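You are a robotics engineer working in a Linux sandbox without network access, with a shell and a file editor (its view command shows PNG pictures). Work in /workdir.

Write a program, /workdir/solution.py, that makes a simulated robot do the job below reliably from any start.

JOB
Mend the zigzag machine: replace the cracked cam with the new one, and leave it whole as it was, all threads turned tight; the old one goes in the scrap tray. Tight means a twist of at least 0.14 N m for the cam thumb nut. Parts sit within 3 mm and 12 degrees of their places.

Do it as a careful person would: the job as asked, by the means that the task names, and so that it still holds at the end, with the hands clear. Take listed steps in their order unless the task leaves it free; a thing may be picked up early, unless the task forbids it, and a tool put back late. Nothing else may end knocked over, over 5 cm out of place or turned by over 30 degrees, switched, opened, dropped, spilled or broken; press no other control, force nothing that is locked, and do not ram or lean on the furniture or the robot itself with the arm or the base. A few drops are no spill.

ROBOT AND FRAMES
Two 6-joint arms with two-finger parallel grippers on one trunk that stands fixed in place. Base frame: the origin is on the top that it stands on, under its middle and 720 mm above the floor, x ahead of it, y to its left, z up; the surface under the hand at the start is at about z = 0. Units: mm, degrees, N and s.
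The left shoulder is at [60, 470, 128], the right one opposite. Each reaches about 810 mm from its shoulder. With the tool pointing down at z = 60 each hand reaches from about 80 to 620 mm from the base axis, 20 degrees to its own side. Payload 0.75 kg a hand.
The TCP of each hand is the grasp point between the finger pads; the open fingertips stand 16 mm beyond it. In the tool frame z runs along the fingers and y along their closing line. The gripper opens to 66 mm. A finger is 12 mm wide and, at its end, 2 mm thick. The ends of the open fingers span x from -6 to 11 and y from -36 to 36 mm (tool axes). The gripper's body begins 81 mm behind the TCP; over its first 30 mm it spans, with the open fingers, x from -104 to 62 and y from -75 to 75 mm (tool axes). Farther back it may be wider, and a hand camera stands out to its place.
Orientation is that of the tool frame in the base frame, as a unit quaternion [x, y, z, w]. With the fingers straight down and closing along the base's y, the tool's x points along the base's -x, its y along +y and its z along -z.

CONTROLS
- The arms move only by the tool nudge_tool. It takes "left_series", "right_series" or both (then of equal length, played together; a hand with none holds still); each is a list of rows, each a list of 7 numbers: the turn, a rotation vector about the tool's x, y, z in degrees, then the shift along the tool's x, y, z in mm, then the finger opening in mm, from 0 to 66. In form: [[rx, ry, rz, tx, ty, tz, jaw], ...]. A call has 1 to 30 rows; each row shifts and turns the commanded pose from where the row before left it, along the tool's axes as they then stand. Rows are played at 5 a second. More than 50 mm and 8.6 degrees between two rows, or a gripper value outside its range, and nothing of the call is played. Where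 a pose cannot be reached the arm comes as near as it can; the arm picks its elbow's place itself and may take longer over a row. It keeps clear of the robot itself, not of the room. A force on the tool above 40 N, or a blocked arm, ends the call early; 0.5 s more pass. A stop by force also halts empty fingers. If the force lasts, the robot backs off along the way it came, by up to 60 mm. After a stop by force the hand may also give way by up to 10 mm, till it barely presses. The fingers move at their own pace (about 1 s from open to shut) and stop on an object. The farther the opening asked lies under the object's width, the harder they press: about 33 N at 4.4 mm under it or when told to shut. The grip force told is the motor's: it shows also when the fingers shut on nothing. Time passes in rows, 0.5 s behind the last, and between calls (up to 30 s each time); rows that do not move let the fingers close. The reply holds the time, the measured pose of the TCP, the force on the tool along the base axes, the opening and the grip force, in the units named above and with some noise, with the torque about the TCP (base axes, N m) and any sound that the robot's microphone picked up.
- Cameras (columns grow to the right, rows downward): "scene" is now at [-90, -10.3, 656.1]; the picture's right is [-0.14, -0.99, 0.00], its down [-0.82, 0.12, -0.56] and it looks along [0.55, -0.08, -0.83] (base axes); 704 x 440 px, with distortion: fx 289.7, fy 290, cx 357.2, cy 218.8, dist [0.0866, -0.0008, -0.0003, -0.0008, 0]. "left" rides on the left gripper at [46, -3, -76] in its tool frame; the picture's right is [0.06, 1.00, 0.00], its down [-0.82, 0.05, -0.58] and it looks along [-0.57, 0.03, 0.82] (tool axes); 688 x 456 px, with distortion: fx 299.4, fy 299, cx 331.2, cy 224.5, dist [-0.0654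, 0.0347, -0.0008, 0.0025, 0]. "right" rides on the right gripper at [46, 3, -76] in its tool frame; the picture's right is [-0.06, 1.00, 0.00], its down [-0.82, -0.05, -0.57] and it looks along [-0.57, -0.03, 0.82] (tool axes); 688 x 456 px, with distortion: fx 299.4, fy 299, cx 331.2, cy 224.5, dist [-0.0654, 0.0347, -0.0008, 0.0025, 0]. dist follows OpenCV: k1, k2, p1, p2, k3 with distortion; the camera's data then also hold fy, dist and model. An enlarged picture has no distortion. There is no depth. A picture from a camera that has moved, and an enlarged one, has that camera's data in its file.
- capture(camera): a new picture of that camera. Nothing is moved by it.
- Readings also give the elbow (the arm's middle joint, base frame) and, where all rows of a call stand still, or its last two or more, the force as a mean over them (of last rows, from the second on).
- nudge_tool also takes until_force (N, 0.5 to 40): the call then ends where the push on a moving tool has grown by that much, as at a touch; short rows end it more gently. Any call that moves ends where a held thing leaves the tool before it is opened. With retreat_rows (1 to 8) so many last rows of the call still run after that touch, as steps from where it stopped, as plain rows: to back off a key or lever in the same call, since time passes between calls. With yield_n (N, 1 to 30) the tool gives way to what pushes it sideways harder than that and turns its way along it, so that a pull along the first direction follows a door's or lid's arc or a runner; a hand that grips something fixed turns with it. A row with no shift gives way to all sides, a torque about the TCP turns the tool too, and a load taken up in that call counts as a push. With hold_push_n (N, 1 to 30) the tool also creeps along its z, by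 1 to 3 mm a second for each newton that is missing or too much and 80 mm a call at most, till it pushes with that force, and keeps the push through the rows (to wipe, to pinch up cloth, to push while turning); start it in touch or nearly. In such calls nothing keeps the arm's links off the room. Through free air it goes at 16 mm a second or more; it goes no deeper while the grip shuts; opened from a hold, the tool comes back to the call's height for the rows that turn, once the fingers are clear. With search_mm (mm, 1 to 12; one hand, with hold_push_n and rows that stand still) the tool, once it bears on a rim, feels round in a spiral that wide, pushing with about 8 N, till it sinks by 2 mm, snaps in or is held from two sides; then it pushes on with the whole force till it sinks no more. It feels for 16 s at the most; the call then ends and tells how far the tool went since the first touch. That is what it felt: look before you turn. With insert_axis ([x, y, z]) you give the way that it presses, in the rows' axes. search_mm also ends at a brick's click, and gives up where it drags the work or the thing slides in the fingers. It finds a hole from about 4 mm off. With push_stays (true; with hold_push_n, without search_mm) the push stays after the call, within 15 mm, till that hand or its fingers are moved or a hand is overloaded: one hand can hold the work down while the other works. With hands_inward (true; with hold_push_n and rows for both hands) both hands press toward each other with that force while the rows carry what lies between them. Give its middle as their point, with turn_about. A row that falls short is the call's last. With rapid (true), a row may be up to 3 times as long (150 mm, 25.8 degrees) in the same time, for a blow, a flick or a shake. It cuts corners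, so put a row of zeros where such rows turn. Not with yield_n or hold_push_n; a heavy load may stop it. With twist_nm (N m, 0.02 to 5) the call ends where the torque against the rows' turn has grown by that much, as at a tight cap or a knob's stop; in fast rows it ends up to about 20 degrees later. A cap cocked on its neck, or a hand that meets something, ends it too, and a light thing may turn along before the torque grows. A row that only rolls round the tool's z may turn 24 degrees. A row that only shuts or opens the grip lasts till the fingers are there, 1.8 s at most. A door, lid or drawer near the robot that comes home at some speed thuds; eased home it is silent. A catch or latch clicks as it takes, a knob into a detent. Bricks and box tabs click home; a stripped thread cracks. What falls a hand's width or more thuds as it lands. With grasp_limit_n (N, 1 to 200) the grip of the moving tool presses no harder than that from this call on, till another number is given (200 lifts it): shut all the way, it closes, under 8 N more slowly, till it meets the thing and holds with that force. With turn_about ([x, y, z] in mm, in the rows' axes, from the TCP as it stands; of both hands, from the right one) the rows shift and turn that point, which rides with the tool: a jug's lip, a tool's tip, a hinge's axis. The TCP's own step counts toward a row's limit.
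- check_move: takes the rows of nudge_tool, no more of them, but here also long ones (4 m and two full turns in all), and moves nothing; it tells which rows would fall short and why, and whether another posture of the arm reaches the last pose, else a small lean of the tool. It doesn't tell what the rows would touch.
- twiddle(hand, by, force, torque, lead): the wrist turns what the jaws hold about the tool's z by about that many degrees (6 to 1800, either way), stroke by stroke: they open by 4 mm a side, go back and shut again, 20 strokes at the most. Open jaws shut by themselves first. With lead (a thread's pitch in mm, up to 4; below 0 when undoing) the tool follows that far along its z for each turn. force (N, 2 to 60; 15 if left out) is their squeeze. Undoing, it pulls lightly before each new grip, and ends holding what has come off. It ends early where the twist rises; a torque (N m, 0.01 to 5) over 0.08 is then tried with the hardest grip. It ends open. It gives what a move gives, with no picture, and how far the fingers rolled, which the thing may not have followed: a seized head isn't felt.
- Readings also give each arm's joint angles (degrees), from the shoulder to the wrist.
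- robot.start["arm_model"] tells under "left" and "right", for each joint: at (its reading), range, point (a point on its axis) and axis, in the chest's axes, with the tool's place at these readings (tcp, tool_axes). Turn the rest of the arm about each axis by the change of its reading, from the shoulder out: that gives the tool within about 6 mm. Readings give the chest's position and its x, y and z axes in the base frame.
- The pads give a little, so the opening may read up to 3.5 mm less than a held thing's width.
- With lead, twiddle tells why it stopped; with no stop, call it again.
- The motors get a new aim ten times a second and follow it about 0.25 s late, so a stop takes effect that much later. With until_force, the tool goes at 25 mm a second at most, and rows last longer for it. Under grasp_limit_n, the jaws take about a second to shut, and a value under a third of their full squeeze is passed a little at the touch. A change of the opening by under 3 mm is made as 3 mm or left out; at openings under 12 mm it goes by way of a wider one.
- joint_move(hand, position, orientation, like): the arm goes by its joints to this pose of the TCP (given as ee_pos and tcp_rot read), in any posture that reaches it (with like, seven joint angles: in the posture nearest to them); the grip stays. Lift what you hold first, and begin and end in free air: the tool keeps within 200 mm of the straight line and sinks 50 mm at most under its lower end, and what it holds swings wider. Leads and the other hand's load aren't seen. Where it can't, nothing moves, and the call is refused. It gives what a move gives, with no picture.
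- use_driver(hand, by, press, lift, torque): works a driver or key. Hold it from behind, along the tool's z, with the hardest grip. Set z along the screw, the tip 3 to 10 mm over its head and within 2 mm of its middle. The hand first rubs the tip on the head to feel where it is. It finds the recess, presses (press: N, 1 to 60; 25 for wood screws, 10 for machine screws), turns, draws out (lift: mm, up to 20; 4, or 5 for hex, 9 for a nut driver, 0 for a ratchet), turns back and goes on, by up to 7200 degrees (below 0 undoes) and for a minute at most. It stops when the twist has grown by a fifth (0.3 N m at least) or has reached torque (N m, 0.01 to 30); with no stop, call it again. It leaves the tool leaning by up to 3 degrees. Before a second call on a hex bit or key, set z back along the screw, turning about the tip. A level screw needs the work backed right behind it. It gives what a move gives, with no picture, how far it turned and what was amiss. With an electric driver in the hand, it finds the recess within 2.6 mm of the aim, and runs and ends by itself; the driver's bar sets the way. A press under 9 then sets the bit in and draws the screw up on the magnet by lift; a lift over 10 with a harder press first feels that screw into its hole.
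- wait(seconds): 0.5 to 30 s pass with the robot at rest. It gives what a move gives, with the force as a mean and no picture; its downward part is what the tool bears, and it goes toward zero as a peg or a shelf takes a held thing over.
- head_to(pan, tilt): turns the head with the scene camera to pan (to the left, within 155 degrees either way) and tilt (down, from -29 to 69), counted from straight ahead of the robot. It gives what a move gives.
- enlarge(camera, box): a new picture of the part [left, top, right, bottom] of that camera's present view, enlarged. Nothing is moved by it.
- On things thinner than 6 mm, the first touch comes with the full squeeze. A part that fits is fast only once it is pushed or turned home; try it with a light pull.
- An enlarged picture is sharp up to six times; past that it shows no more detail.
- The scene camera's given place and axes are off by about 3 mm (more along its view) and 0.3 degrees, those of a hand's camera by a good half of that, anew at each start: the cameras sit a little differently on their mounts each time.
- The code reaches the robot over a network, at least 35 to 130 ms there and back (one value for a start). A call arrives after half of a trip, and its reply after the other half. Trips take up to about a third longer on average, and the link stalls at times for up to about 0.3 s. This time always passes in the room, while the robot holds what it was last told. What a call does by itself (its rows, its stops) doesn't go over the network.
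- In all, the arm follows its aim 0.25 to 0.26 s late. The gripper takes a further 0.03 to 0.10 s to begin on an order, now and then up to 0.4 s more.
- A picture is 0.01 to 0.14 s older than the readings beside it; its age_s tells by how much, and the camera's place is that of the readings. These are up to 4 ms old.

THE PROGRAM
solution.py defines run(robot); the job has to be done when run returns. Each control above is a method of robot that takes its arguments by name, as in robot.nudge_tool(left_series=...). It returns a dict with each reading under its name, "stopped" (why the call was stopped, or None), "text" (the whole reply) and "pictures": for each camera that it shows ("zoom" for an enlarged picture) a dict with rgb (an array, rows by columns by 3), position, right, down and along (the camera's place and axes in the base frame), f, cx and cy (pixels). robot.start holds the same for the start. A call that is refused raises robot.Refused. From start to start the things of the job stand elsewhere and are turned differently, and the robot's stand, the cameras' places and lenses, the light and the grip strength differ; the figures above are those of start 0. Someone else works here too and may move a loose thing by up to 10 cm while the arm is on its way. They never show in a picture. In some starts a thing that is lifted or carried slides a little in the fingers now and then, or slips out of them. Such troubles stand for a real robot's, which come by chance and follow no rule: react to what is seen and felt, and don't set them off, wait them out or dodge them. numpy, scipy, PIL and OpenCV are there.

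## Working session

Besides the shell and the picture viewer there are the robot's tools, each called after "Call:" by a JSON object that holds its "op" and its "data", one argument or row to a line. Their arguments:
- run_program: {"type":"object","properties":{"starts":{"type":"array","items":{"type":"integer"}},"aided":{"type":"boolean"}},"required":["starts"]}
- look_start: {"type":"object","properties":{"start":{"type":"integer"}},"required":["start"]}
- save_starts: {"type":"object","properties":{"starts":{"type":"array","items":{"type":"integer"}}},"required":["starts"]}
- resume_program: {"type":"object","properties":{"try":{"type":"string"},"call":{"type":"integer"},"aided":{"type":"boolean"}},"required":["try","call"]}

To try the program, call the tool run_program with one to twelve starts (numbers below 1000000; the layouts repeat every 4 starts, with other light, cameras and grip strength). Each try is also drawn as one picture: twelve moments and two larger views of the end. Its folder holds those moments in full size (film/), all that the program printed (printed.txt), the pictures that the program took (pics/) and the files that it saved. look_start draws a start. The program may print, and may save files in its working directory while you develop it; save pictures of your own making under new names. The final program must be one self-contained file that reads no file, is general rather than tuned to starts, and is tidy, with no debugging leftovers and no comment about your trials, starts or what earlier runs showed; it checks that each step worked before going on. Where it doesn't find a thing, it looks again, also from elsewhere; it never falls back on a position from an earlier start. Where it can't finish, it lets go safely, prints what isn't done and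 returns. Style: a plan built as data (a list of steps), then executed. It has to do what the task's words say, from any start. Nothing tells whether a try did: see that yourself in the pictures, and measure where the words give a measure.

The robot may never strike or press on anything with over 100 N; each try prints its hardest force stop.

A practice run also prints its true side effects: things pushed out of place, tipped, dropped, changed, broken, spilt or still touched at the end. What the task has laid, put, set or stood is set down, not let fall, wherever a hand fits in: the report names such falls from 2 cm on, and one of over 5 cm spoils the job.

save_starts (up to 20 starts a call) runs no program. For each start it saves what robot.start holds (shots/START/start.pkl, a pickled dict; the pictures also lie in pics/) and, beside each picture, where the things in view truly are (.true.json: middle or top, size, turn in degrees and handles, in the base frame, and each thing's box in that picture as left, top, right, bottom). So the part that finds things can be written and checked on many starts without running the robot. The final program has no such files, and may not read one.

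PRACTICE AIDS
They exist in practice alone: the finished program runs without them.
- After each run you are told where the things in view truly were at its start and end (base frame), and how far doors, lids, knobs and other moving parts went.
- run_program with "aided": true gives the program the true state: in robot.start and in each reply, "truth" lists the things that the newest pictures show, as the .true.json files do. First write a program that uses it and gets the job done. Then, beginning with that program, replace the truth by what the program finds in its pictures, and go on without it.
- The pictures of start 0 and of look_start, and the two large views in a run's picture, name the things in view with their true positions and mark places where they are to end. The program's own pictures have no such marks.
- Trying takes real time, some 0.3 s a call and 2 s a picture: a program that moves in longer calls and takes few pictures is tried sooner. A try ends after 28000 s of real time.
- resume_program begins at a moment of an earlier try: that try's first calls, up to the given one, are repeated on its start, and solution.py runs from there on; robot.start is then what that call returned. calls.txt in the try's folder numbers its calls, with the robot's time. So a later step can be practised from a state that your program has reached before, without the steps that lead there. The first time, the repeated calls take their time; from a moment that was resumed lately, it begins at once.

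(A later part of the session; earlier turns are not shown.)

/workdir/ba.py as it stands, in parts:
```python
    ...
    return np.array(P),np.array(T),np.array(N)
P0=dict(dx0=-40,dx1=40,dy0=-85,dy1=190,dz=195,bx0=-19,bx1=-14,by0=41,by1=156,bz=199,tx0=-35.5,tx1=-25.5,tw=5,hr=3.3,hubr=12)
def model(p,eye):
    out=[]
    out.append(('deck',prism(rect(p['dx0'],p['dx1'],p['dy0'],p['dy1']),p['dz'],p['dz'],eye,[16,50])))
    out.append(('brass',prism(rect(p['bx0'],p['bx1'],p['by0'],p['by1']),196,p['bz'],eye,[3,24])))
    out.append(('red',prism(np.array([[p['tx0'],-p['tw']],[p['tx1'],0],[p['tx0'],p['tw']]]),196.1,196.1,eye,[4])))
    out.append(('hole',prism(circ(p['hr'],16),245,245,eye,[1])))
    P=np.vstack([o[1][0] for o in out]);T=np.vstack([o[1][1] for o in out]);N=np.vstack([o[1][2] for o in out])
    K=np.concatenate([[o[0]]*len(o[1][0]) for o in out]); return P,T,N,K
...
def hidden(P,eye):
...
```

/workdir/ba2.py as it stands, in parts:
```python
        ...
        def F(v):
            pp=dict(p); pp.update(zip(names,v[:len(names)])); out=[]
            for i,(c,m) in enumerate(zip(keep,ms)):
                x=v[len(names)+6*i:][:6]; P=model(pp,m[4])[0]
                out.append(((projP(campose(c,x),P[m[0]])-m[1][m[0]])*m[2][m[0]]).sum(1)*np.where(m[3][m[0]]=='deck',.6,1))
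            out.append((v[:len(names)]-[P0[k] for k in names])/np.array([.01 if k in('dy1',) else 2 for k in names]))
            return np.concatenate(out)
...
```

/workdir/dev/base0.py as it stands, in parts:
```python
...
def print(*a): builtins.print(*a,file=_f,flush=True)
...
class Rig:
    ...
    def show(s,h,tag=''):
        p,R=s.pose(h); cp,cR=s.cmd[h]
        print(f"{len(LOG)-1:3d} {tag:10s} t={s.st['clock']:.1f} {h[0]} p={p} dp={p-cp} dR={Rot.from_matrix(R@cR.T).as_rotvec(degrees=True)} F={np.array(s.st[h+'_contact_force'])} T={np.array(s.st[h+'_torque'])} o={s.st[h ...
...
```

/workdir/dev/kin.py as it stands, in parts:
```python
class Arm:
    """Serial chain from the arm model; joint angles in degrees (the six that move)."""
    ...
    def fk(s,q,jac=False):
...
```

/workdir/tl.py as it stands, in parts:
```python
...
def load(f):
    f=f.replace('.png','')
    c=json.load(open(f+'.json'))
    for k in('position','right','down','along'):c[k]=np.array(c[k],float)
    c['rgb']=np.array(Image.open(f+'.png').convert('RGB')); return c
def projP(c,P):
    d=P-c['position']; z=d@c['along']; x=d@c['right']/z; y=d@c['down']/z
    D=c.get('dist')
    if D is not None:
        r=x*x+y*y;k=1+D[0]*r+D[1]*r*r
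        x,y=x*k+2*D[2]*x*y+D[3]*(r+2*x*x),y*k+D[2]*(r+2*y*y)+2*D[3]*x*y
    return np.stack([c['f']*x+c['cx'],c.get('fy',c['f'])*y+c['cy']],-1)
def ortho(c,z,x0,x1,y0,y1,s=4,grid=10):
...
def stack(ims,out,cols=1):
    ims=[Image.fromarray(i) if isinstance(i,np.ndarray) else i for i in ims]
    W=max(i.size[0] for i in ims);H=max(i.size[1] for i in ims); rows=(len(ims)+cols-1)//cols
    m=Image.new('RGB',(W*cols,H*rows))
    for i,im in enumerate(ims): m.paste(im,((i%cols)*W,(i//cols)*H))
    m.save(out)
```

```bash
cd /workdir; sed -i "s/prism(rect(p\['dx0'\],p\['dx1'\],p\['dy0'\],p\['dy1'\]),p\['dz'\],p\['dz'\]/prism(rect(-p['dx1'],p['dx1'],p['dy0'],p['dy1']),190.5,p['dz']/" ba.py; sed -i "s/P0=dict(dx0=-40,dx1=40,dy0=-85,dy1=190,dz=195,bx0=-19,bx1=-14,by0=41,by1=156,bz=199,tx0=-35.5,tx1=-25.5/P0=dict(dx1=40.5,dy0=-85.5,dy1=190,dz=195,bx0=-17,bx1=-12,by0=41,by1=155,bz=199.5,tx0=-35.5,tx1=-25.5/" ba.py; sed -i "s/.01 if k in('dy1',) else 2/2/" ba2.py; python3 ba2.py | grep -v zoom | tail -1
cat > an2.py <<'EOF'
from tl import *
from scipy.optimize import least_squares
exec(open('dev/kin.py').read())
names,xs,p=pickle.load(open('ba0.pkl','rb'))
for run in('006_start0','006_start1'):
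    L=pickle.load(open(f'runs/{run}/log.pkl','rb')); st=L[0][2]
    for h in('left','right'):
        arm=Arm(st['arm_model'][h],np.array([0,0,128.])); D=[]
        for n,x in zip(names,xs):
            if run not in n: continue
            c=load(n)
            if c['position'][2]>600:
                if h=='left':print('scene',x)
                continue
            if abs(x).max()>12: continue
            for i,(nm,k,r) in enumerate(L):
                if nm=='enlarge' and k['camera']==h and np.allclose(r['pictures']['zoom']['position'],c['position'],atol=.01) and abs(r['pictures']['zoom']['f']-c['f'])<1:
                    j=i
                    while h+'_joint angles' not in L[j][2]: j-=1
                    D.append((np.array(L[j][2][h+'_joint angles'])[arm.idx],c['position'],x)); break
        def f(v,show=False):
            out=[]
            for q,cp,x in D:
                p0,R0=arm.fk(q);p1,R1=arm.fk(q+v[:6]); dR=R1@R0.T
                e=np.r_[p1+dR@(cp-p0)+R1@v[6:9]-cp-x[:3],(Rot.from_matrix(dR@Rot.from_rotvec(R0@v[9:12],degrees=True).as_matrix())*Rot.from_rotvec(x[3:],degrees=True).inv()).as_rotvec(degrees=True)]
                tip=e[:3]+np.cross(np.radians(e[3:]),p0-cp+[0,0,-40])
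                if show: print('  ',np.round(q),'tip',tip,'rot',e[3:])
                out.append(np.r_[tip/.5,e[3:]/.2])
            return np.r_[np.concatenate(out),v[:6]/2,v[6:9]/1.2,v[9:]/.2]
        v=least_squares(f,np.zeros(12)).x; print(run,h,v); f(v,True)
EOF
python3 an2.py
```

```text
{'dx1': 41.4, 'dy0': -87.49, 'dy1': 195.45, 'dz': 194.12, 'bx0': -18.17, 'bx1': -13.02, 'by0': 41.55, 'by1': 158.79, 'bz': 198.54, 'tx0': -37.09, 'tx1': -26.74, 'tw': 4.97, 'hr': 3.46, 'hubr': 12.0} 0.11596328703967954
scene [-9.63 -1.62 13.82  0.12  0.53  0.81]
scene [-9.92  0.21 12.84  0.24  0.42  0.26]
006_start0 left [-2.64 -1.37  0.2   6.63  1.09  0.09  0.41  0.1  -0.09  0.08  0.01 -0.  ]
   [ 73.  18.  51.  -2. 111.  -1.] tip [-0.65 -0.67 -0.24] rot [-0.05 -0.07  0.01]
   [ 74.  22.  49.  -2. 100.  -0.] tip [0.55 0.15 0.21] rot [ 0.03  0.02 -0.05]
   [ 74.  22.  49.  -2. 100.  -0.] tip [0.48 0.42 0.03] rot [ 0.03 -0.04 -0.07]
   [ 74.  32.  29.  -2. 119. -16.] tip [0.29 0.69 0.79] rot [-0.16 -0.09  0.06]
   [ 74.  20.  51.   4. 102. -35.] tip [-0.13 -0.77 -0.55] rot [0.35 0.11 0.05]
   [ 73.  20.  50.  -2. 112.  -1.] tip [-1.09 -0.2   0.03] rot [-0.09  0.05 -0.1 ]
   [75. 10. 70. -2. 76.  0.] tip [ 0.33  0.07 -0.18] rot [ 0.03 -0.15  0.16]
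006_start0 right [ 0.37 -0.41  0.38  0.9  -1.43 -2.05  0.04  0.57  1.2  -0.03 -0.01 -0.03]
   [ 72.  21.  48.  -1. 112.  -2.] tip [ 0.31  0.8  -0.17] rot [-0.09 -0.25  0.05]
   [ 74.  24.  46.  -1. 101.  -0.] tip [ 0.14 -0.02  0.55] rot [ 0.09 -0.17 -0.  ]
   [ 74.  25.  46.  -1. 101.  -0.] tip [-0.2  -0.53  0.21] rot [ 0.02 -0.01  0.  ]
   [ 74.  38.  20.  -1. 123. -16.] tip [-0.17 -0.37  0.14] rot [-0.18  0.03  0.08]
   [ 74.  23.  49.   5. 102. -35.] tip [ 0.11 -0.12 -0.4 ] rot [-0.01  0.13  0.04]
   [ 74.  24.  46.  -6. 103.  32.] tip [-0.11 -0.15  0.13] rot [ 0.01  0.13 -0.08]
   [ 73.  22.  47.  -1. 112.  -1.] tip [ 0.39  0.39 -0.33] rot [-0.05 -0.15  0.05]
   [74. 12. 68. -1. 76.  0.] tip [-0.3  -0.06 -0.12] rot [0.17 0.34 0.02]
scene [-3.61 -2.6  11.99  0.13  0.39  0.26]
scene [-3.9  -0.98 10.14  0.25  0.23 -0.23]
006_start1 left [-0.86 -0.17 -0.34  0.95  1.44  1.38  0.31  0.72 -2.21  0.14  0.08 -0.03]
   [ 70.   7.  63.  -2. 111.  -0.] tip [-1.08 -2.63 -1.07] rot [-0.01 -0.02  0.03]
   [ 73.  19.  49.  -2. 113.  -2.] tip [-0.4  -0.35 -0.67] rot [-0.15  0.03 -0.01]
   [ 75.  22.  47.  -2. 101.   0.] tip [0.35 0.72 0.51] rot [ 0.04 -0.08  0.09]
   [ 75.  22.  47.  -2. 101.   0.] tip [0.35 0.77 0.54] rot [ 0.08 -0.06  0.01]
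   [ 75.  35.  24.  -2. 121. -16.] tip [-0.05  1.08 -0.38] rot [-0.02  0.08  0.09]
   [ 74.  21.  50.   4. 102. -35.] tip [ 0.14 -0.46 -0.41] rot [ 0.18 -0.04 -0.02]
   [ 75.  22.  47.  -7. 103.  32.] tip [-0.05  1.12  0.04] rot [-0.02  0.05 -0.05]
   [ 73.  20.  48.  -2. 112.  -1.] tip [-0.28 -0.03 -0.33] rot [-0.23 -0.06 -0.03]
   [74. 10. 70. -2. 77.  0.] tip [0.34 0.27 1.15] rot [ 0.02 -0.26  0.06]
006_start1 right [-0.5  -0.59 -0.02  1.34  0.47  2.03  2.68 -0.08 -3.26 -0.15  0.08  0.03]
   [ 72.  21.  48.  -1. 112.  -2.] tip [-0.23  0.7  -0.87] rot [ 0.03 -0.04  0.  ]
   [ 74.  25.  46.  -1. 101.  -0.] tip [ 0.18 -0.03  0.33] rot [ 0.04 -0.09 -0.05]
   [ 74.  25.  46.  -1. 101.   0.] tip [ 0.06 -0.47  0.38] rot [-0.02 -0.08  0.  ]
   [ 74.  38.  20.  -1. 122. -16.] tip [ 0.12 -0.48 -0.1 ] rot [0.01 0.01 0.03]
   [ 74.  23.  49.   5. 102. -35.] tip [-0.54  0.21 -0.29] rot [ 0.05 -0.05  0.06]
   [ 74.  24.  46.  -6. 103.  32.] tip [ 0.36 -0.47  0.18] rot [0.06 0.11 0.  ]
   [ 73.  22.  47.  -1. 112.  -1.] tip [-0.6  -0.13 -0.48] rot [-0.09  0.02  0.03]
   [74. 12. 68. -1. 76.  0.] tip [0.41 0.3  0.48] rot [ 0.01  0.01 -0.11]
```

```bash
cd /workdir; cat > an3.py <<'EOF'
from tl import *
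def toolcam(st,h):
    c=dict(st['pictures'][h]); m=st['arm_model'][h]; R=np.array(m['tool_axes']).T; p=np.array(st[h+'_ee_pos'])
    c['position']=R.T@(c['position']-p)
    for k in('right','down','along'): c[k]=R.T@c[k]
    return c
ims=[]
for s in range(20):
    st=pickle.load(open(f'shots/{s}/start.pkl','rb'))
    for h in('left','right'):
        c=toolcam(st,h)
        if s<5: print(s,h,c['position'],c['right'],c['along'],c['f'],c['cx'],c['cy'],c['dist'][:2])
    ims.append(cv2.resize(st['pictures']['left']['rgb'],None,fx=.4,fy=.4,interpolation=cv2.INTER_AREA))
stack(ims,'pics/m.png',5)
# mean finger picture on plane y=+-33 in tool frame
out=[]
for h in('left','right'):
  for sg in(-1,1):
    acc=0
    for s in range(20):
        st=pickle.load(open(f'shots/{s}/start.pkl','rb')); c=toolcam(st,h)
        Z,X=np.meshgrid(25-np.arange(400)/8,-15+np.arange(320)/8,indexing='ij')
        uv=projP(c,np.stack([X,0*X+sg*33,Z],-1)).astype('f4'); acc=acc+cv2.remap(c['rgb'],uv[...,0],uv[...,1],cv2.INTER_CUBIC)/20
    im=Image.fromarray((255*(acc/255)**.6).astype('u1')); d=ImageDraw.Draw(im)
    for x in range(-15,25,5):
        for z in range(-25,25,5): d.ellipse([(x+15)*8-1,(25-z)*8-1,(x+15)*8+1,(25-z)*8+1],fill=(255,0,0) if x==0 or z==0 else (255,255,0))
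    out.append(im)
stack(out,'pics/m2.png',4)
EOF
python3 an3.py
```

```text
0 left [ 46.09  -2.52 -75.99] [0.06 1.   0.  ] [-0.57  0.03  0.82] 299.4 331.2 224.5 [-0.07  0.03]
0 right [ 46.34   2.58 -76.07] [-0.06  1.    0.  ] [-0.57 -0.03  0.82] 299.4 331.2 224.5 [-0.07  0.03]
1 left [ 46.57  -3.01 -75.69] [0.06 1.   0.  ] [-0.57  0.03  0.82] 299.4 331.2 224.5 [-0.07  0.03]
1 right [ 46.34   2.76 -76.36] [-0.06  1.    0.  ] [-0.57 -0.04  0.82] 299.4 331.2 224.5 [-0.07  0.03]
2 left [ 46.78  -2.92 -75.67] [ 0.06  1.   -0.  ] [-0.57  0.03  0.82] 299.4 331.2 224.5 [-0.07  0.03]
2 right [ 46.49   2.98 -76.08] [-0.06  1.   -0.  ] [-0.57 -0.03  0.82] 299.4 331.2 224.5 [-0.07  0.03]
3 left [ 46.73  -3.02 -76.11] [0.06 1.   0.  ] [-0.57  0.03  0.82] 299.4 331.2 224.5 [-0.07  0.03]
3 right [ 46.43   2.87 -75.96] [-0.06  1.    0.  ] [-0.57 -0.03  0.82] 299.4 331.2 224.5 [-0.07  0.03]
4 left [ 46.57  -2.82 -76.  ] [0.06 1.   0.  ] [-0.57  0.03  0.82] 299.4 331.2 224.5 [-0.07  0.03]
4 right [ 46.35   2.88 -76.16] [-0.06  1.    0.  ] [-0.57 -0.04  0.82] 299.4 331.2 224.5 [-0.07  0.03]
```

View /workdir/pics/m.png

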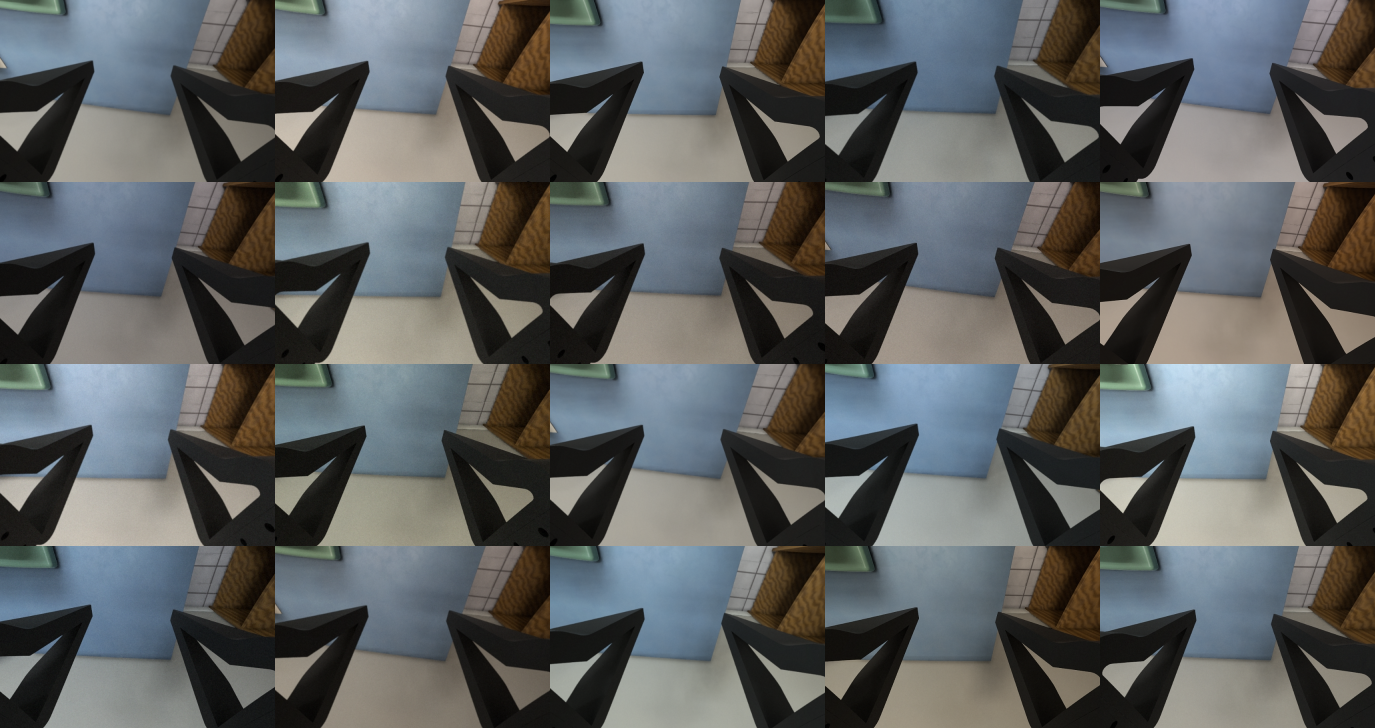

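View /workdir/pics/m2.png

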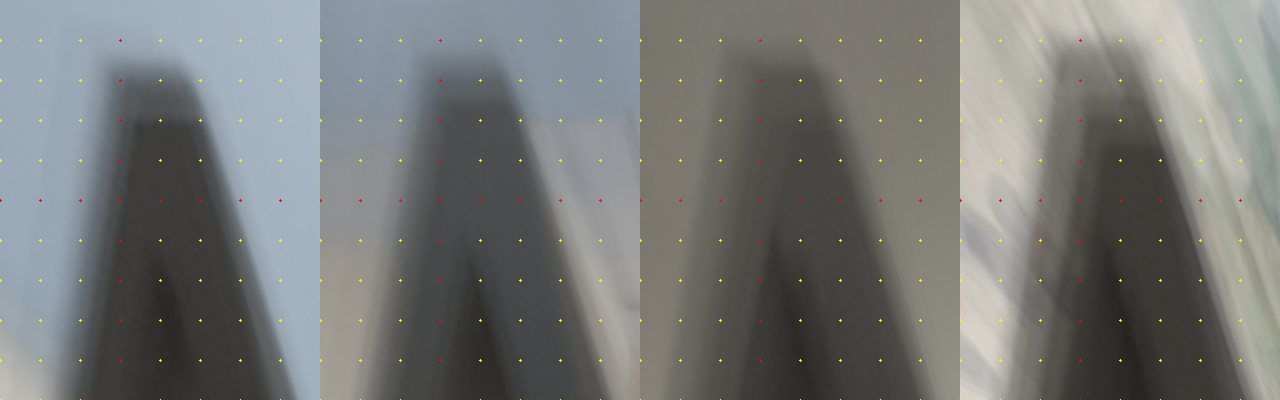

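```bash
cd /workdir; python3 -c "
from tl import *
exec(open('dev/kin.py').read())
a=load('runs/005_start0/pics/034_zoom'); b=load('runs/005_start0/pics/033_zoom')
stack([ortho(a,8,145,200,290,345,8,5),ortho(a,16,145,200,290,345,8,5),ortho(b,225,173,228,-26,29,8,5)],'pics/m.png',3)
L=pickle.load(open('runs/006_start0/log.pkl','rb'))
for h in('left','right'):
  arm=Arm(L[0][2]['arm_model'][h],np.array([0,0,128.])); E=[]
  for n,k,r in L:
    if h+'_ee_pos' in r:
        p,R=arm.fk(np.array(r[h+'_joint angles'])[arm.idx]); E.append(np.r_[p-r[h+'_ee_pos'],(Rot.from_matrix(R)*Rot.from_quat(r[h+'_tcp_rot']).inv()).as_rotvec(degrees=True)])
  print(np.mean(E,0),np.std(E,0),np.abs(E).max(0))
print([k for k in L[3][2]])
"
```

```text
[ 0.05  0.04 -0.04  0.   -0.02 -0.01] [0.23 0.17 0.23 0.06 0.04 0.06] [0.56 0.42 0.53 0.14 0.12 0.16]
[ 0.18 -0.02  0.15  0.02 -0.04  0.03] [0.19 0.18 0.15 0.04 0.03 0.04] [0.5  0.33 0.44 0.13 0.08 0.1 ]
['stopped', 'text', '3.22 times; it has an f, cx and cy of its own', 'truth', 'pictures']
```

View /workdir/pics/m.png

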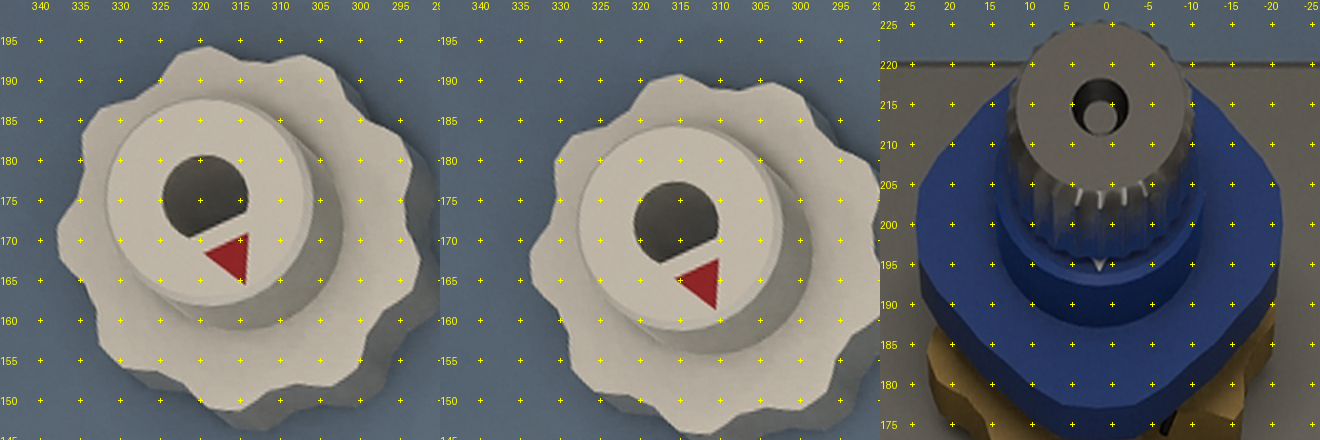

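```bash
mkdir -p /workdir/src; cd /workdir; cat > src/a_head.py <<'EOF'
"""Mend the zigzag machine: swap the cracked cam for the new one and close the machine again.

Lengths are in mm and angles in degrees. A pose is a 4 x 4 matrix; a thing's origin is the middle of
its foot, with z up. The arms' readings are some degrees off, so every picture of a known shape is
also used to calibrate the camera and the arm that took it.
"""
import cv2
import numpy as np
from scipy import ndimage
from scipy.spatial.transform import Rotation


# ---------------------------------------------------------------------------- poses

def pose(place=(0, 0, 0), axes=None):
    T = np.eye(4)
    T[:3, 3] = place
    if axes is not None:
        T[:3, :3] = axes
    return T


def from_vector(x):
    """The pose with shift x[:3] and rotation vector x[3:]."""
    return pose(x[:3], Rotation.from_rotvec(x[3:], degrees=True).as_matrix())


def to_vector(T):
    return np.r_[T[:3, 3], Rotation.from_matrix(T[:3, :3]).as_rotvec(degrees=True)]


def inverse(T):
    return pose(-T[:3, :3].T @ T[:3, 3], T[:3, :3].T)


def transform(T, points):
    return np.asarray(points, float) @ T[:3, :3].T + T[:3, 3]


def upright(x, y, z=0.0, yaw=0.0):
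    return from_vector([x, y, z, 0, 0, yaw])


def shifted(T, x=0.0, y=0.0, z=0.0):
    """T moved along the base's axes."""
    return pose((x, y, z)) @ T


def yaw_of(T):
    return np.degrees(np.arctan2(T[1, 0] - T[0, 1], T[0, 0] + T[1, 1]))


def tilt_of(T):
    return np.degrees(np.arccos(np.clip(T[2, 2], -1, 1)))


def wrapped(angle):
    return (angle + 180) % 360 - 180


def unit(v):
    return v / np.linalg.norm(v, axis=-1, keepdims=True)


def derivative(function, x, step=0.01):
    """How the pose function(x) shifts and turns, in its own axes, with each element of x."""
    back = inverse(function(x))
    return np.array([to_vector(back @ function(x + step * e)) for e in np.eye(len(x))]).T / step

EOF
cat > src/b_shapes.py <<'EOF'

# ---------------------------------------------------------------------------- shapes

# Weights of red, green and blue that are larger just inside an edge than just outside it.
BRIGHT, DARK = (.33, .34, .33), (-.33, -.34, -.33)
NOT_BLUE, CREAM = (1.5, -.9, -.6), (1, 0, -.6)
RED, YELLOW, BLUE = (1, -.6, -.4), (.7, .2, -1), (-.7, -.7, .8)


def box(x0, x1, y0, y1):
    return np.array([[x0, y0], [x1, y0], [x1, y1], [x0, y1]], float)


def ring(radius, swell=0.0, lobes=0, phase=0.0, corners=36):
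    angle = np.linspace(0, 2 * np.pi, corners, endpoint=False)
    reach = radius + swell * np.cos(lobes * (angle - np.radians(phase)))
    return reach[:, None] * np.c_[np.cos(angle), np.sin(angle)]


def pointer(base, tip, half_width):
    corners = np.array([[base, -half_width], [tip, 0], [base, half_width]], float)
    return corners if tip > base else corners[::-1]


def solid(outline, z0, z1):
    return np.vstack([np.c_[outline, np.full(len(outline), float(z))] for z in (z0, z1)])


class Edges:
    """Sample points round an upright prism whose outline runs anticlockwise.

    counts: points for each side. depth: how far inside and outside an edge its colours hold.
    show: "outline" (against the background), "top" (the whole top edge), "near" (the top edge of
    the sides that face the camera) or "far" (that of the others).
    """

    def __init__(self, outline, z0, z1, cue, depth, counts=(1,), show="outline", rounding=0.0, margin=0.0, weight=1.0):
        points, along = [], []
        for i, (a, b) in enumerate(zip(outline, np.roll(outline, -1, 0))):
            n, way = counts[i % len(counts)], unit(b - a)
            a, b = a + margin * way, b - margin * way
            points += [a + (b - a) * (k + .5) / n for k in range(n)]
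            along += [way] * n
        self.points, self.along = np.c_[points, np.zeros(len(points))], np.c_[along, np.zeros(len(points))]
        self.out = np.cross(self.along, [0, 0, 1])
        self.z0, self.z1, self.cue, self.depth = z0, z1, cue, depth
        self.show, self.rounding, self.weight = show, rounding, weight

    def seen_from(self, eye):
        """The points as they show from there, and which of them show."""
        facing = ((eye - self.points) * self.out).sum(1) > 0
        core = self.points - self.rounding * self.out + [0, 0, self.z1 - self.rounding]
        across = unit(np.cross(self.along, eye - core))
        across *= np.sign((across * self.out).sum(1))[:, None]
        points = core + self.rounding * across
        if self.show == "outline":
            points[facing] = self.points[facing] + [0, 0, self.z0]
        return points, {"near": facing, "far": ~facing}.get(self.show, np.ones(len(points), bool))


class Lines:
    """Sample points on straight edges, each given as (start, end, outward direction)."""

    def __init__(self, lines, cue, depth, count):
        share = (np.arange(count)[:, None] + .5) / count
        lines = np.array(lines, float)
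        self.points = np.vstack([a + (b - a) * share for a, b, _ in lines])
        self.along = np.repeat(unit(lines[:, 1] - lines[:, 0]), count, 0)
        self.out = np.repeat(lines[:, 2], count, 0)
        self.cue, self.depth, self.weight = cue, depth, 1.0

    def seen_from(self, eye):
        return self.points, np.ones(len(self.points), bool)

EOF
cat > src/d_vision.py <<'EOF'

# ---------------------------------------------------------------------------- fitting shapes to pictures

class View:
    """An undistorted picture; points are given in the camera's axes."""

    def __init__(self, picture):
        self.rgb = picture["rgb"].astype(np.float32)
        self.soft = cv2.GaussianBlur(self.rgb, (0, 0), 1.5)
        self.f, self.centre = picture["f"], np.array([picture["cx"], picture["cy"]])
        self.given = camera_pose(picture)
        self.hidden = np.zeros(self.rgb.shape[:2], np.uint8)

    def pixels(self, points):
        return self.f * points[..., :2] / np.maximum(points[..., 2:], 1) + self.centre

    def ray(self, pixel):
        return np.r_[(pixel - self.centre) / self.f, 1]

    def hide(self, points, border=2.0):
        """Marks the convex hull of these points as hidden."""
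        hull = cv2.convexHull(np.clip(self.pixels(points), -2e4, 2e4).astype(np.int32))
        cv2.fillConvexPoly(self.hidden, hull, 1)
        cv2.polylines(self.hidden, [hull], True, 1, int(2 * border) + 1)

    def shows(self, pixels):
        height, width = self.hidden.shape
        u, v = np.moveaxis(np.round(pixels).astype(int), -1, 0)
        inside = (u > 3) & (u < width - 4) & (v > 3) & (v < height - 4)
        return inside & (self.hidden[np.clip(v, 0, height - 1), np.clip(u, 0, width - 1)] == 0)


def camera_pose(picture):
    axes = np.array([picture[k] for k in ("right", "down", "along")], float).T
    return pose(picture["position"], Rotation.from_matrix(axes).as_matrix())


def colours(image, pixels):
    pixels = pixels.astype(np.float32)
    return cv2.remap(image, pixels[..., 0], pixels[..., 1], cv2.INTER_LINEAR, borderMode=cv2.BORDER_REPLICATE)


class Samples:
    """The edge points of a shape that face a camera, given the shape's pose in the camera's axes."""

    def __init__(self, shape, T):
        eye, rows = inverse(T)[:3, 3], []
        for number, edges in enumerate(shape):
            points, shown = edges.seen_from(eye)
            same = np.tile([*edges.cue, edges.depth, edges.weight, number], (len(points), 1))
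            rows.append(np.c_[points, edges.along, edges.out, same, np.arange(len(points))][shown])
        table = np.vstack(rows)
        self.points, self.along, self.out, self.cue = (table[:, k:k + 3] for k in (0, 3, 6, 9))
        self.depth, self.weight = table[:, 12], table[:, 13]
        self.group, self.number = table[:, 14].astype(int), table[:, 15].astype(int)


def contrast_score(view, samples, poses, spread):
    """For each pose, how well the colours on the two sides of the edges agree with the shape."""
    step = spread * samples.depth[:, None] * samples.out
    sides = [view.pixels(np.einsum("kij,nj->kni", poses[:, :3, :3], samples.points + sign * step) + poses[:, None, :3, 3])
             for sign in (-1, 1)]
    inner, outer = (colours(view.soft, side) for side in sides)
    contrast = ((inner - outer) * samples.cue).sum(-1) / (15 + (inner + outer).mean(-1) / 2)
    return (np.clip(contrast / .3, -.5, 1) * view.shows(sides[0]) * view.shows(sides[1])) @ samples.weight


def rough_pose(view, shape, T, covariance, random, count=2500):
    """Cross-entropy search round T; gives the best step in the shape's own axes."""
    samples, weights = Samples(shape, T), np.linalg.inv(covariance)
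    mean, scatter = np.zeros(6), 1.5 * covariance
    for spread in (1, 1, 1, .7, .7, .5, .4):
        steps = mean + random.standard_normal((count, 6)) @ np.linalg.cholesky(scatter).T
        poses = np.tile(np.eye(4), (count, 1, 1))
        poses[:, :3, :3], poses[:, :3, 3] = Rotation.from_rotvec(steps[:, 3:], degrees=True).as_matrix(), steps[:, :3]
        score = contrast_score(view, samples, T @ poses, spread) - .3 * ((steps @ weights) * steps).sum(1)
        best = steps[np.argsort(-score)[:40]]
        mean, scatter = best[:15].mean(0), 1.3 * np.cov(best.T) + .1 * scatter
    return mean


def nearest_edges(view, samples, T, reach):
    """Searches across each edge point: which show, which were found, and the offsets and normals."""
    at = view.pixels(transform(T, samples.points))
    along = unit(view.pixels(transform(T, samples.points + .1 * samples.along)) - at + 1e-9)
    normal = along[:, ::-1] * [1, -1]
    outward = view.pixels(transform(T, samples.points + .1 * samples.out)) - at
    normal *= np.where((outward * normal).sum(1) < 0, -1, 1)[:, None]
    offsets = np.arange(-reach - 3, reach + 3.1, .5)
    line = at[:, None] + normal[:, None] * offsets[:, None]
    profile = np.mean([colours(view.rgb, line + k * along[:, None]) for k in (-1, 0, 1)], 0)
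    slope = -2 * ndimage.gaussian_filter1d((profile * samples.cue[:, None]).sum(-1), 1.8, axis=1, order=1)
    peak = (slope >= np.roll(slope, 1, 1)) & (slope > np.roll(slope, -1, 1)) & (abs(offsets) <= reach)
    merit = peak * slope * np.exp(-.5 * (offsets / (.8 * reach)) ** 2)
    row, k = np.arange(len(at)), np.clip(merit.argmax(1), 1, len(offsets) - 2)
    a, b, c = slope[row, k - 1], slope[row, k], slope[row, k + 1]
    offset = offsets[k] + np.clip(.25 * (a - c) / np.minimum(a - 2 * b + c, -1e-6), -.5, .5)
    shown = view.shows(at + 2 * normal) & view.shows(at - 2 * normal) & (transform(T, samples.points)[:, 2] > 20)
    return shown, shown & peak[row, k] & (b > .8 + .015 * profile.mean((1, 2))), offset, normal


class Fit:
    """A shape's pose in the camera's axes, refined from a guess with a given covariance.

    step leads from the guess to the pose; information is what the picture alone tells of it;
    support is the share of the edge points in sight that lie on an edge.
    """

    def __init__(self, view, shape, guess, covariance, step):
        weights = np.linalg.inv(covariance)
        for reach in (9, 6, 4, 3, 3, 2.5):
            T = guess @ from_vector(step)
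            samples = Samples(shape, T)
            shown, found, offset, normal = nearest_edges(view, samples, T, reach)
            X = transform(T, samples.points)
            pull = (view.f / X[:, 2:] * np.c_[normal, -(normal * X[:, :2]).sum(1) / X[:, 2]]) @ T[:3, :3]
            J = np.c_[pull, np.radians(np.cross(samples.points, pull))]
            change = np.zeros(6)
            for _ in range(6):
                trust = found * samples.weight / (1 + ((offset - J @ change) / (reach / 3)) ** 2) ** 2
                self.information = J.T @ (J * trust[:, None])
                change = np.linalg.solve(self.information + weights, J.T @ (trust * offset) - weights @ step)
            step = to_vector(from_vector(step) @ from_vector(change))
        close = found & (abs(offset - J @ change) < 1.5)
        self.step, self.pose = step, guess @ from_vector(step)
        self.count = close.sum()
        self.support = (close @ samples.weight) / max(shown @ samples.weight, 1)
        self.shares = [close[samples.group == k].sum() / max(shown[samples.group == k].sum(), 1) for k in range(len(shape))]
        self.merit = close @ samples.weight - .5 * step @ weights @ step


def fit_shape(view, shape, guess, covariance, tries=2):
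    """The best fit from the guess itself and from searches round it."""
    random = np.random.default_rng(0)
    starts = [np.zeros(6)] + [rough_pose(view, shape, guess, covariance, random) for _ in range(tries)]
    return max((Fit(view, shape, guess, covariance, step) for step in starts), key=lambda fit: fit.merit)

EOF
cat > vt.py <<'EOF'
from tl import *
import os
for f in('a_head','b_shapes','c_models','d_vision'):
    if os.path.exists(f'/workdir/src/{f}.py'): exec(open(f'/workdir/src/{f}.py').read())
def overlay(view,shape,T,s=1,crop=None):
    im=cv2.resize(view.rgb.astype('u1'),None,fx=s,fy=s,interpolation=cv2.INTER_CUBIC)
    S=Samples(shape,T); shown,found,off,n=nearest_edges(view,S,T,2.5); U=view.pixels(transform(T,S.points))
    for u,a,b,o in zip(U,shown,found,off):
        if abs(u).max()<3000: cv2.circle(im,tuple(int(v) for v in (u+.5)*s),1,(0,255,0) if b and abs(o)<1.5 else (255,0,255) if a else (90,90,0),-1)
    return im
def bundle(items,make,p0,sig,iters=3,verbose=True):
    """items: list of (view,guess,cov,T); make(p)->shape. Refines p and the poses."""
    names=list(sig); p=dict(p0); Ts=[it[3] for it in items]
    for it in range(iters):
        A=np.diag([1/sig[k]**2 for k in names]); b=-A@np.array([p[k]-p0[k] for k in names]); res=[]
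        shape=make(p); var=[make({**p,k:p[k]+.02}) for k in names]
        for i,(view,guess,cov,_) in enumerate(items):
            fit=Fit(view,shape,guess,cov,to_vector(inverse(guess)@Ts[i])); T=Ts[i]=fit.pose
            S=Samples(shape,T); shown,found,off,n=nearest_edges(view,S,T,3)
            X=transform(T,S.points); pull=(view.f/X[:,2:]*np.c_[n,-(n*X[:,:2]).sum(1)/X[:,2]])@T[:3,:3]
            J=np.c_[pull,np.radians(np.cross(S.points,pull))]; eye=inverse(T)[:3,3]; K=[]
            for v in var:
                pts=[e.seen_from(eye)[0] for e in v]; d=(np.array([pts[g][k] for g,k in zip(S.group,S.number)])-S.points)/.02
                d[abs(d).max(1)>5]=0; K.append((pull*d).sum(1))
            K=np.array(K).T; w=found*S.weight/(1+(off/1.2)**2)**2*4; Wi=np.linalg.inv(cov)
            H=np.linalg.inv(J.T@(J*w[:,None])+Wi); B=K.T@(J*w[:,None])
            A+=K.T@(K*w[:,None])-B@H@B.T; b+=K.T@(w*off)-B@H@(J.T@(w*off)-Wi@fit.step); res.append((fit.support,np.median(abs(off[found]))))
        d=np.linalg.solve(A,b)
        for k,x in zip(names,d): p[k]+=float(x)
        if verbose and it==iters-1: print({k:(round(p[k],2),round(float(s),2)) for k,s in zip(names,np.sqrt(np.diag(np.linalg.inv(A))))},'support,res',np.mean(res,0),'min',np.min(res,0))
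    return p,Ts
def undist(c):
    c=dict(c)
    if 'dist' in c:
        K=np.array([[c['f'],0,c['cx']],[0,c['fy'],c['cy']],[0,0,1]]); K2=K.copy(); K2[1,1]=c['f']
        c['rgb']=cv2.undistort(c['rgb'],K,np.array(c['dist'],float),None,K2)
    return c
def camcov(T,st,sr):
    "covariance, in the object's axes, of camera errors"
    J=derivative(lambda x:inverse(from_vector(x))@T,np.zeros(6)); return J@np.diag([st**2]*3+[sr**2]*3)@J.T
EOF
cat > fb.py <<'EOF'
from vt import *
def make(p,w=66):
    L=[]
    for s in(-1,1):
        y=s*(w/2+p['dy'])
        L+=[((p['xa']+1,y,p['za']),(p['xb']-1,y,p['zb']),(0,0,1)),((p['x1'],y,13),(p['x2'],y,-25),(-1,0,0)),((p['x3'],y+s*4,12),(p['x4'],y+s*27,-15),(1,0,0))]
    return [Lines(L,DARK,3,12)]
p0=dict(xa=-1.5,xb=8,za=17,zb=17,x1=-2,x2=-7,x3=9.5,x4=20,dy=0)
items=[];M={}
for h in('left','right'):
    Ms=[]
    for s in range(20):
        st=pickle.load(open(f'shots/{s}/start.pkl','rb')); m=st['arm_model'][h]
        Ms.append(to_vector(inverse(pose(np.array(m['tcp'])+[0,0,128],Rotation.from_matrix(np.array(m['tool_axes']).T).as_matrix()))@camera_pose(st['pictures'][h])))
    print(h,np.mean(Ms,0),np.std(Ms,0)); M[h]=from_vector(np.mean(Ms,0))
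    for s in range(20):
        st=pickle.load(open(f'shots/{s}/start.pkl','rb')); v=View(undist(st['pictures'][h])); g=inverse(M[h]); cov=camcov(g,1.5,.2)
        f=fit_shape(v,make(p0),g,cov,1); items.append((v,g,cov,f.pose))
p,Ts=bundle(items,make,p0,{k:3 for k in p0 if k!='dy'},6)
E=np.array([to_vector(it[1]@inverse(T)) for it,T in zip(items,Ts)]); print(E[:20].mean(0),E[20:].mean(0),E.std(0)); print(E[:6])
stack([overlay(items[i][0],make(p),Ts[i],1)[120:330,80:600] for i in(0,4,20,21)],'pics/m.png',2)
EOF
python3 fb.py
```

```text
left [ 46.52  -2.72 -75.93 -28.1  -26.44  83.62] [0.15 0.18 0.12 0.04 0.05 0.05]
right [ 46.46   2.77 -76.1  -26.89 -28.53  90.2 ] [0.12 0.13 0.13 0.04 0.05 0.05]
{'xa': (-1.5, 3.0), 'xb': (7.99, 3.0), 'za': (16.63, 0.24), 'zb': (16.54, 0.24), 'x1': (-2.14, 0.24), 'x2': (-8.55, 0.24), 'x3': (8.39, 0.26), 'x4': (18.5, 0.26)} support,res [0.72 0.11] min [0.68 0.06]
[ 0.32 -0.05  0.23  0.01 -0.05 -0.11] [-0.2  -0.04 -0.15  0.01  0.07  0.12] [1.04 0.89 1.83 0.04 0.09 0.14]
[[ 0.01  0.11  0.61  0.01 -0.09 -0.16]
 [-0.03 -0.12  0.15 -0.   -0.1  -0.23]
 [ 0.68 -0.54 -0.41  0.05 -0.05 -0.21]
 [ 0.91 -0.48  0.9   0.02  0.07  0.16]
 [ 0.38  2.03 -0.91 -0.08 -0.   -0.16]
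 [-0.78 -0.02  1.01  0.01 -0.12 -0.1 ]]
```

View /workdir/pics/m.png

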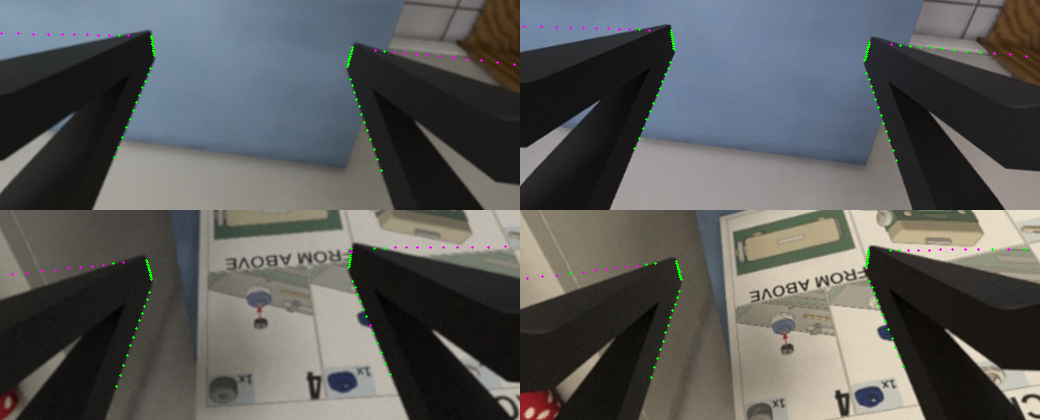

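```bash
cd /workdir; cat > /tmp/x.py <<'EOF'
import sys; sys.path.insert(0,'/workdir')
from vt import *
M=from_vector([46.52,-2.72,-75.93,-28.1,-26.44,83.62]); c=load('start0/pics/000_left')
K=np.array([[c['f'],0,c['cx']],[0,c['fy'],c['cy']],[0,0,1]])
def plane(a,b,w,s):
    r=cv2.undistortPoints(np.array([[a,b]],float),K,np.array(c['dist'],float))[:,0] if False else cv2.undistortPoints(np.array([a,b],float).reshape(-1,1,2),K,np.array(c['dist'],float))[:,0]
    n=M[:3,:3]@np.cross([*r[0],1],[*r[1],1]); n/=np.linalg.norm(n); return n,n@(M[:3,3]-[0,s*w/2,0])
n1,d1=plane((231,151),(0,201),66,-1); n2,d2=plane((304,156),(162,200),14,-1); n3,d3=plane((435,164),(688,238),66,1); n3=n3*[1,-1,1]
for z in(15,0,-15,-30):
    print(z,np.linalg.solve([n1[:2],n2[:2]],[d1-n1[2]*z,d2-n2[2]*z]),np.linalg.solve([n3[:2],n2[:2]],[d3-n3[2]*z,d2-n2[2]*z]))
EOF
python3 /tmp/x.py
```

```text
15 [ 8.15 -4.54] [ 7.77 -5.54]
0 [ 10.33 -14.03] [ 11.12 -11.95]
-15 [ 12.52 -23.51] [ 14.47 -18.36]
-30 [ 14.71 -33.  ] [ 17.82 -24.77]
```

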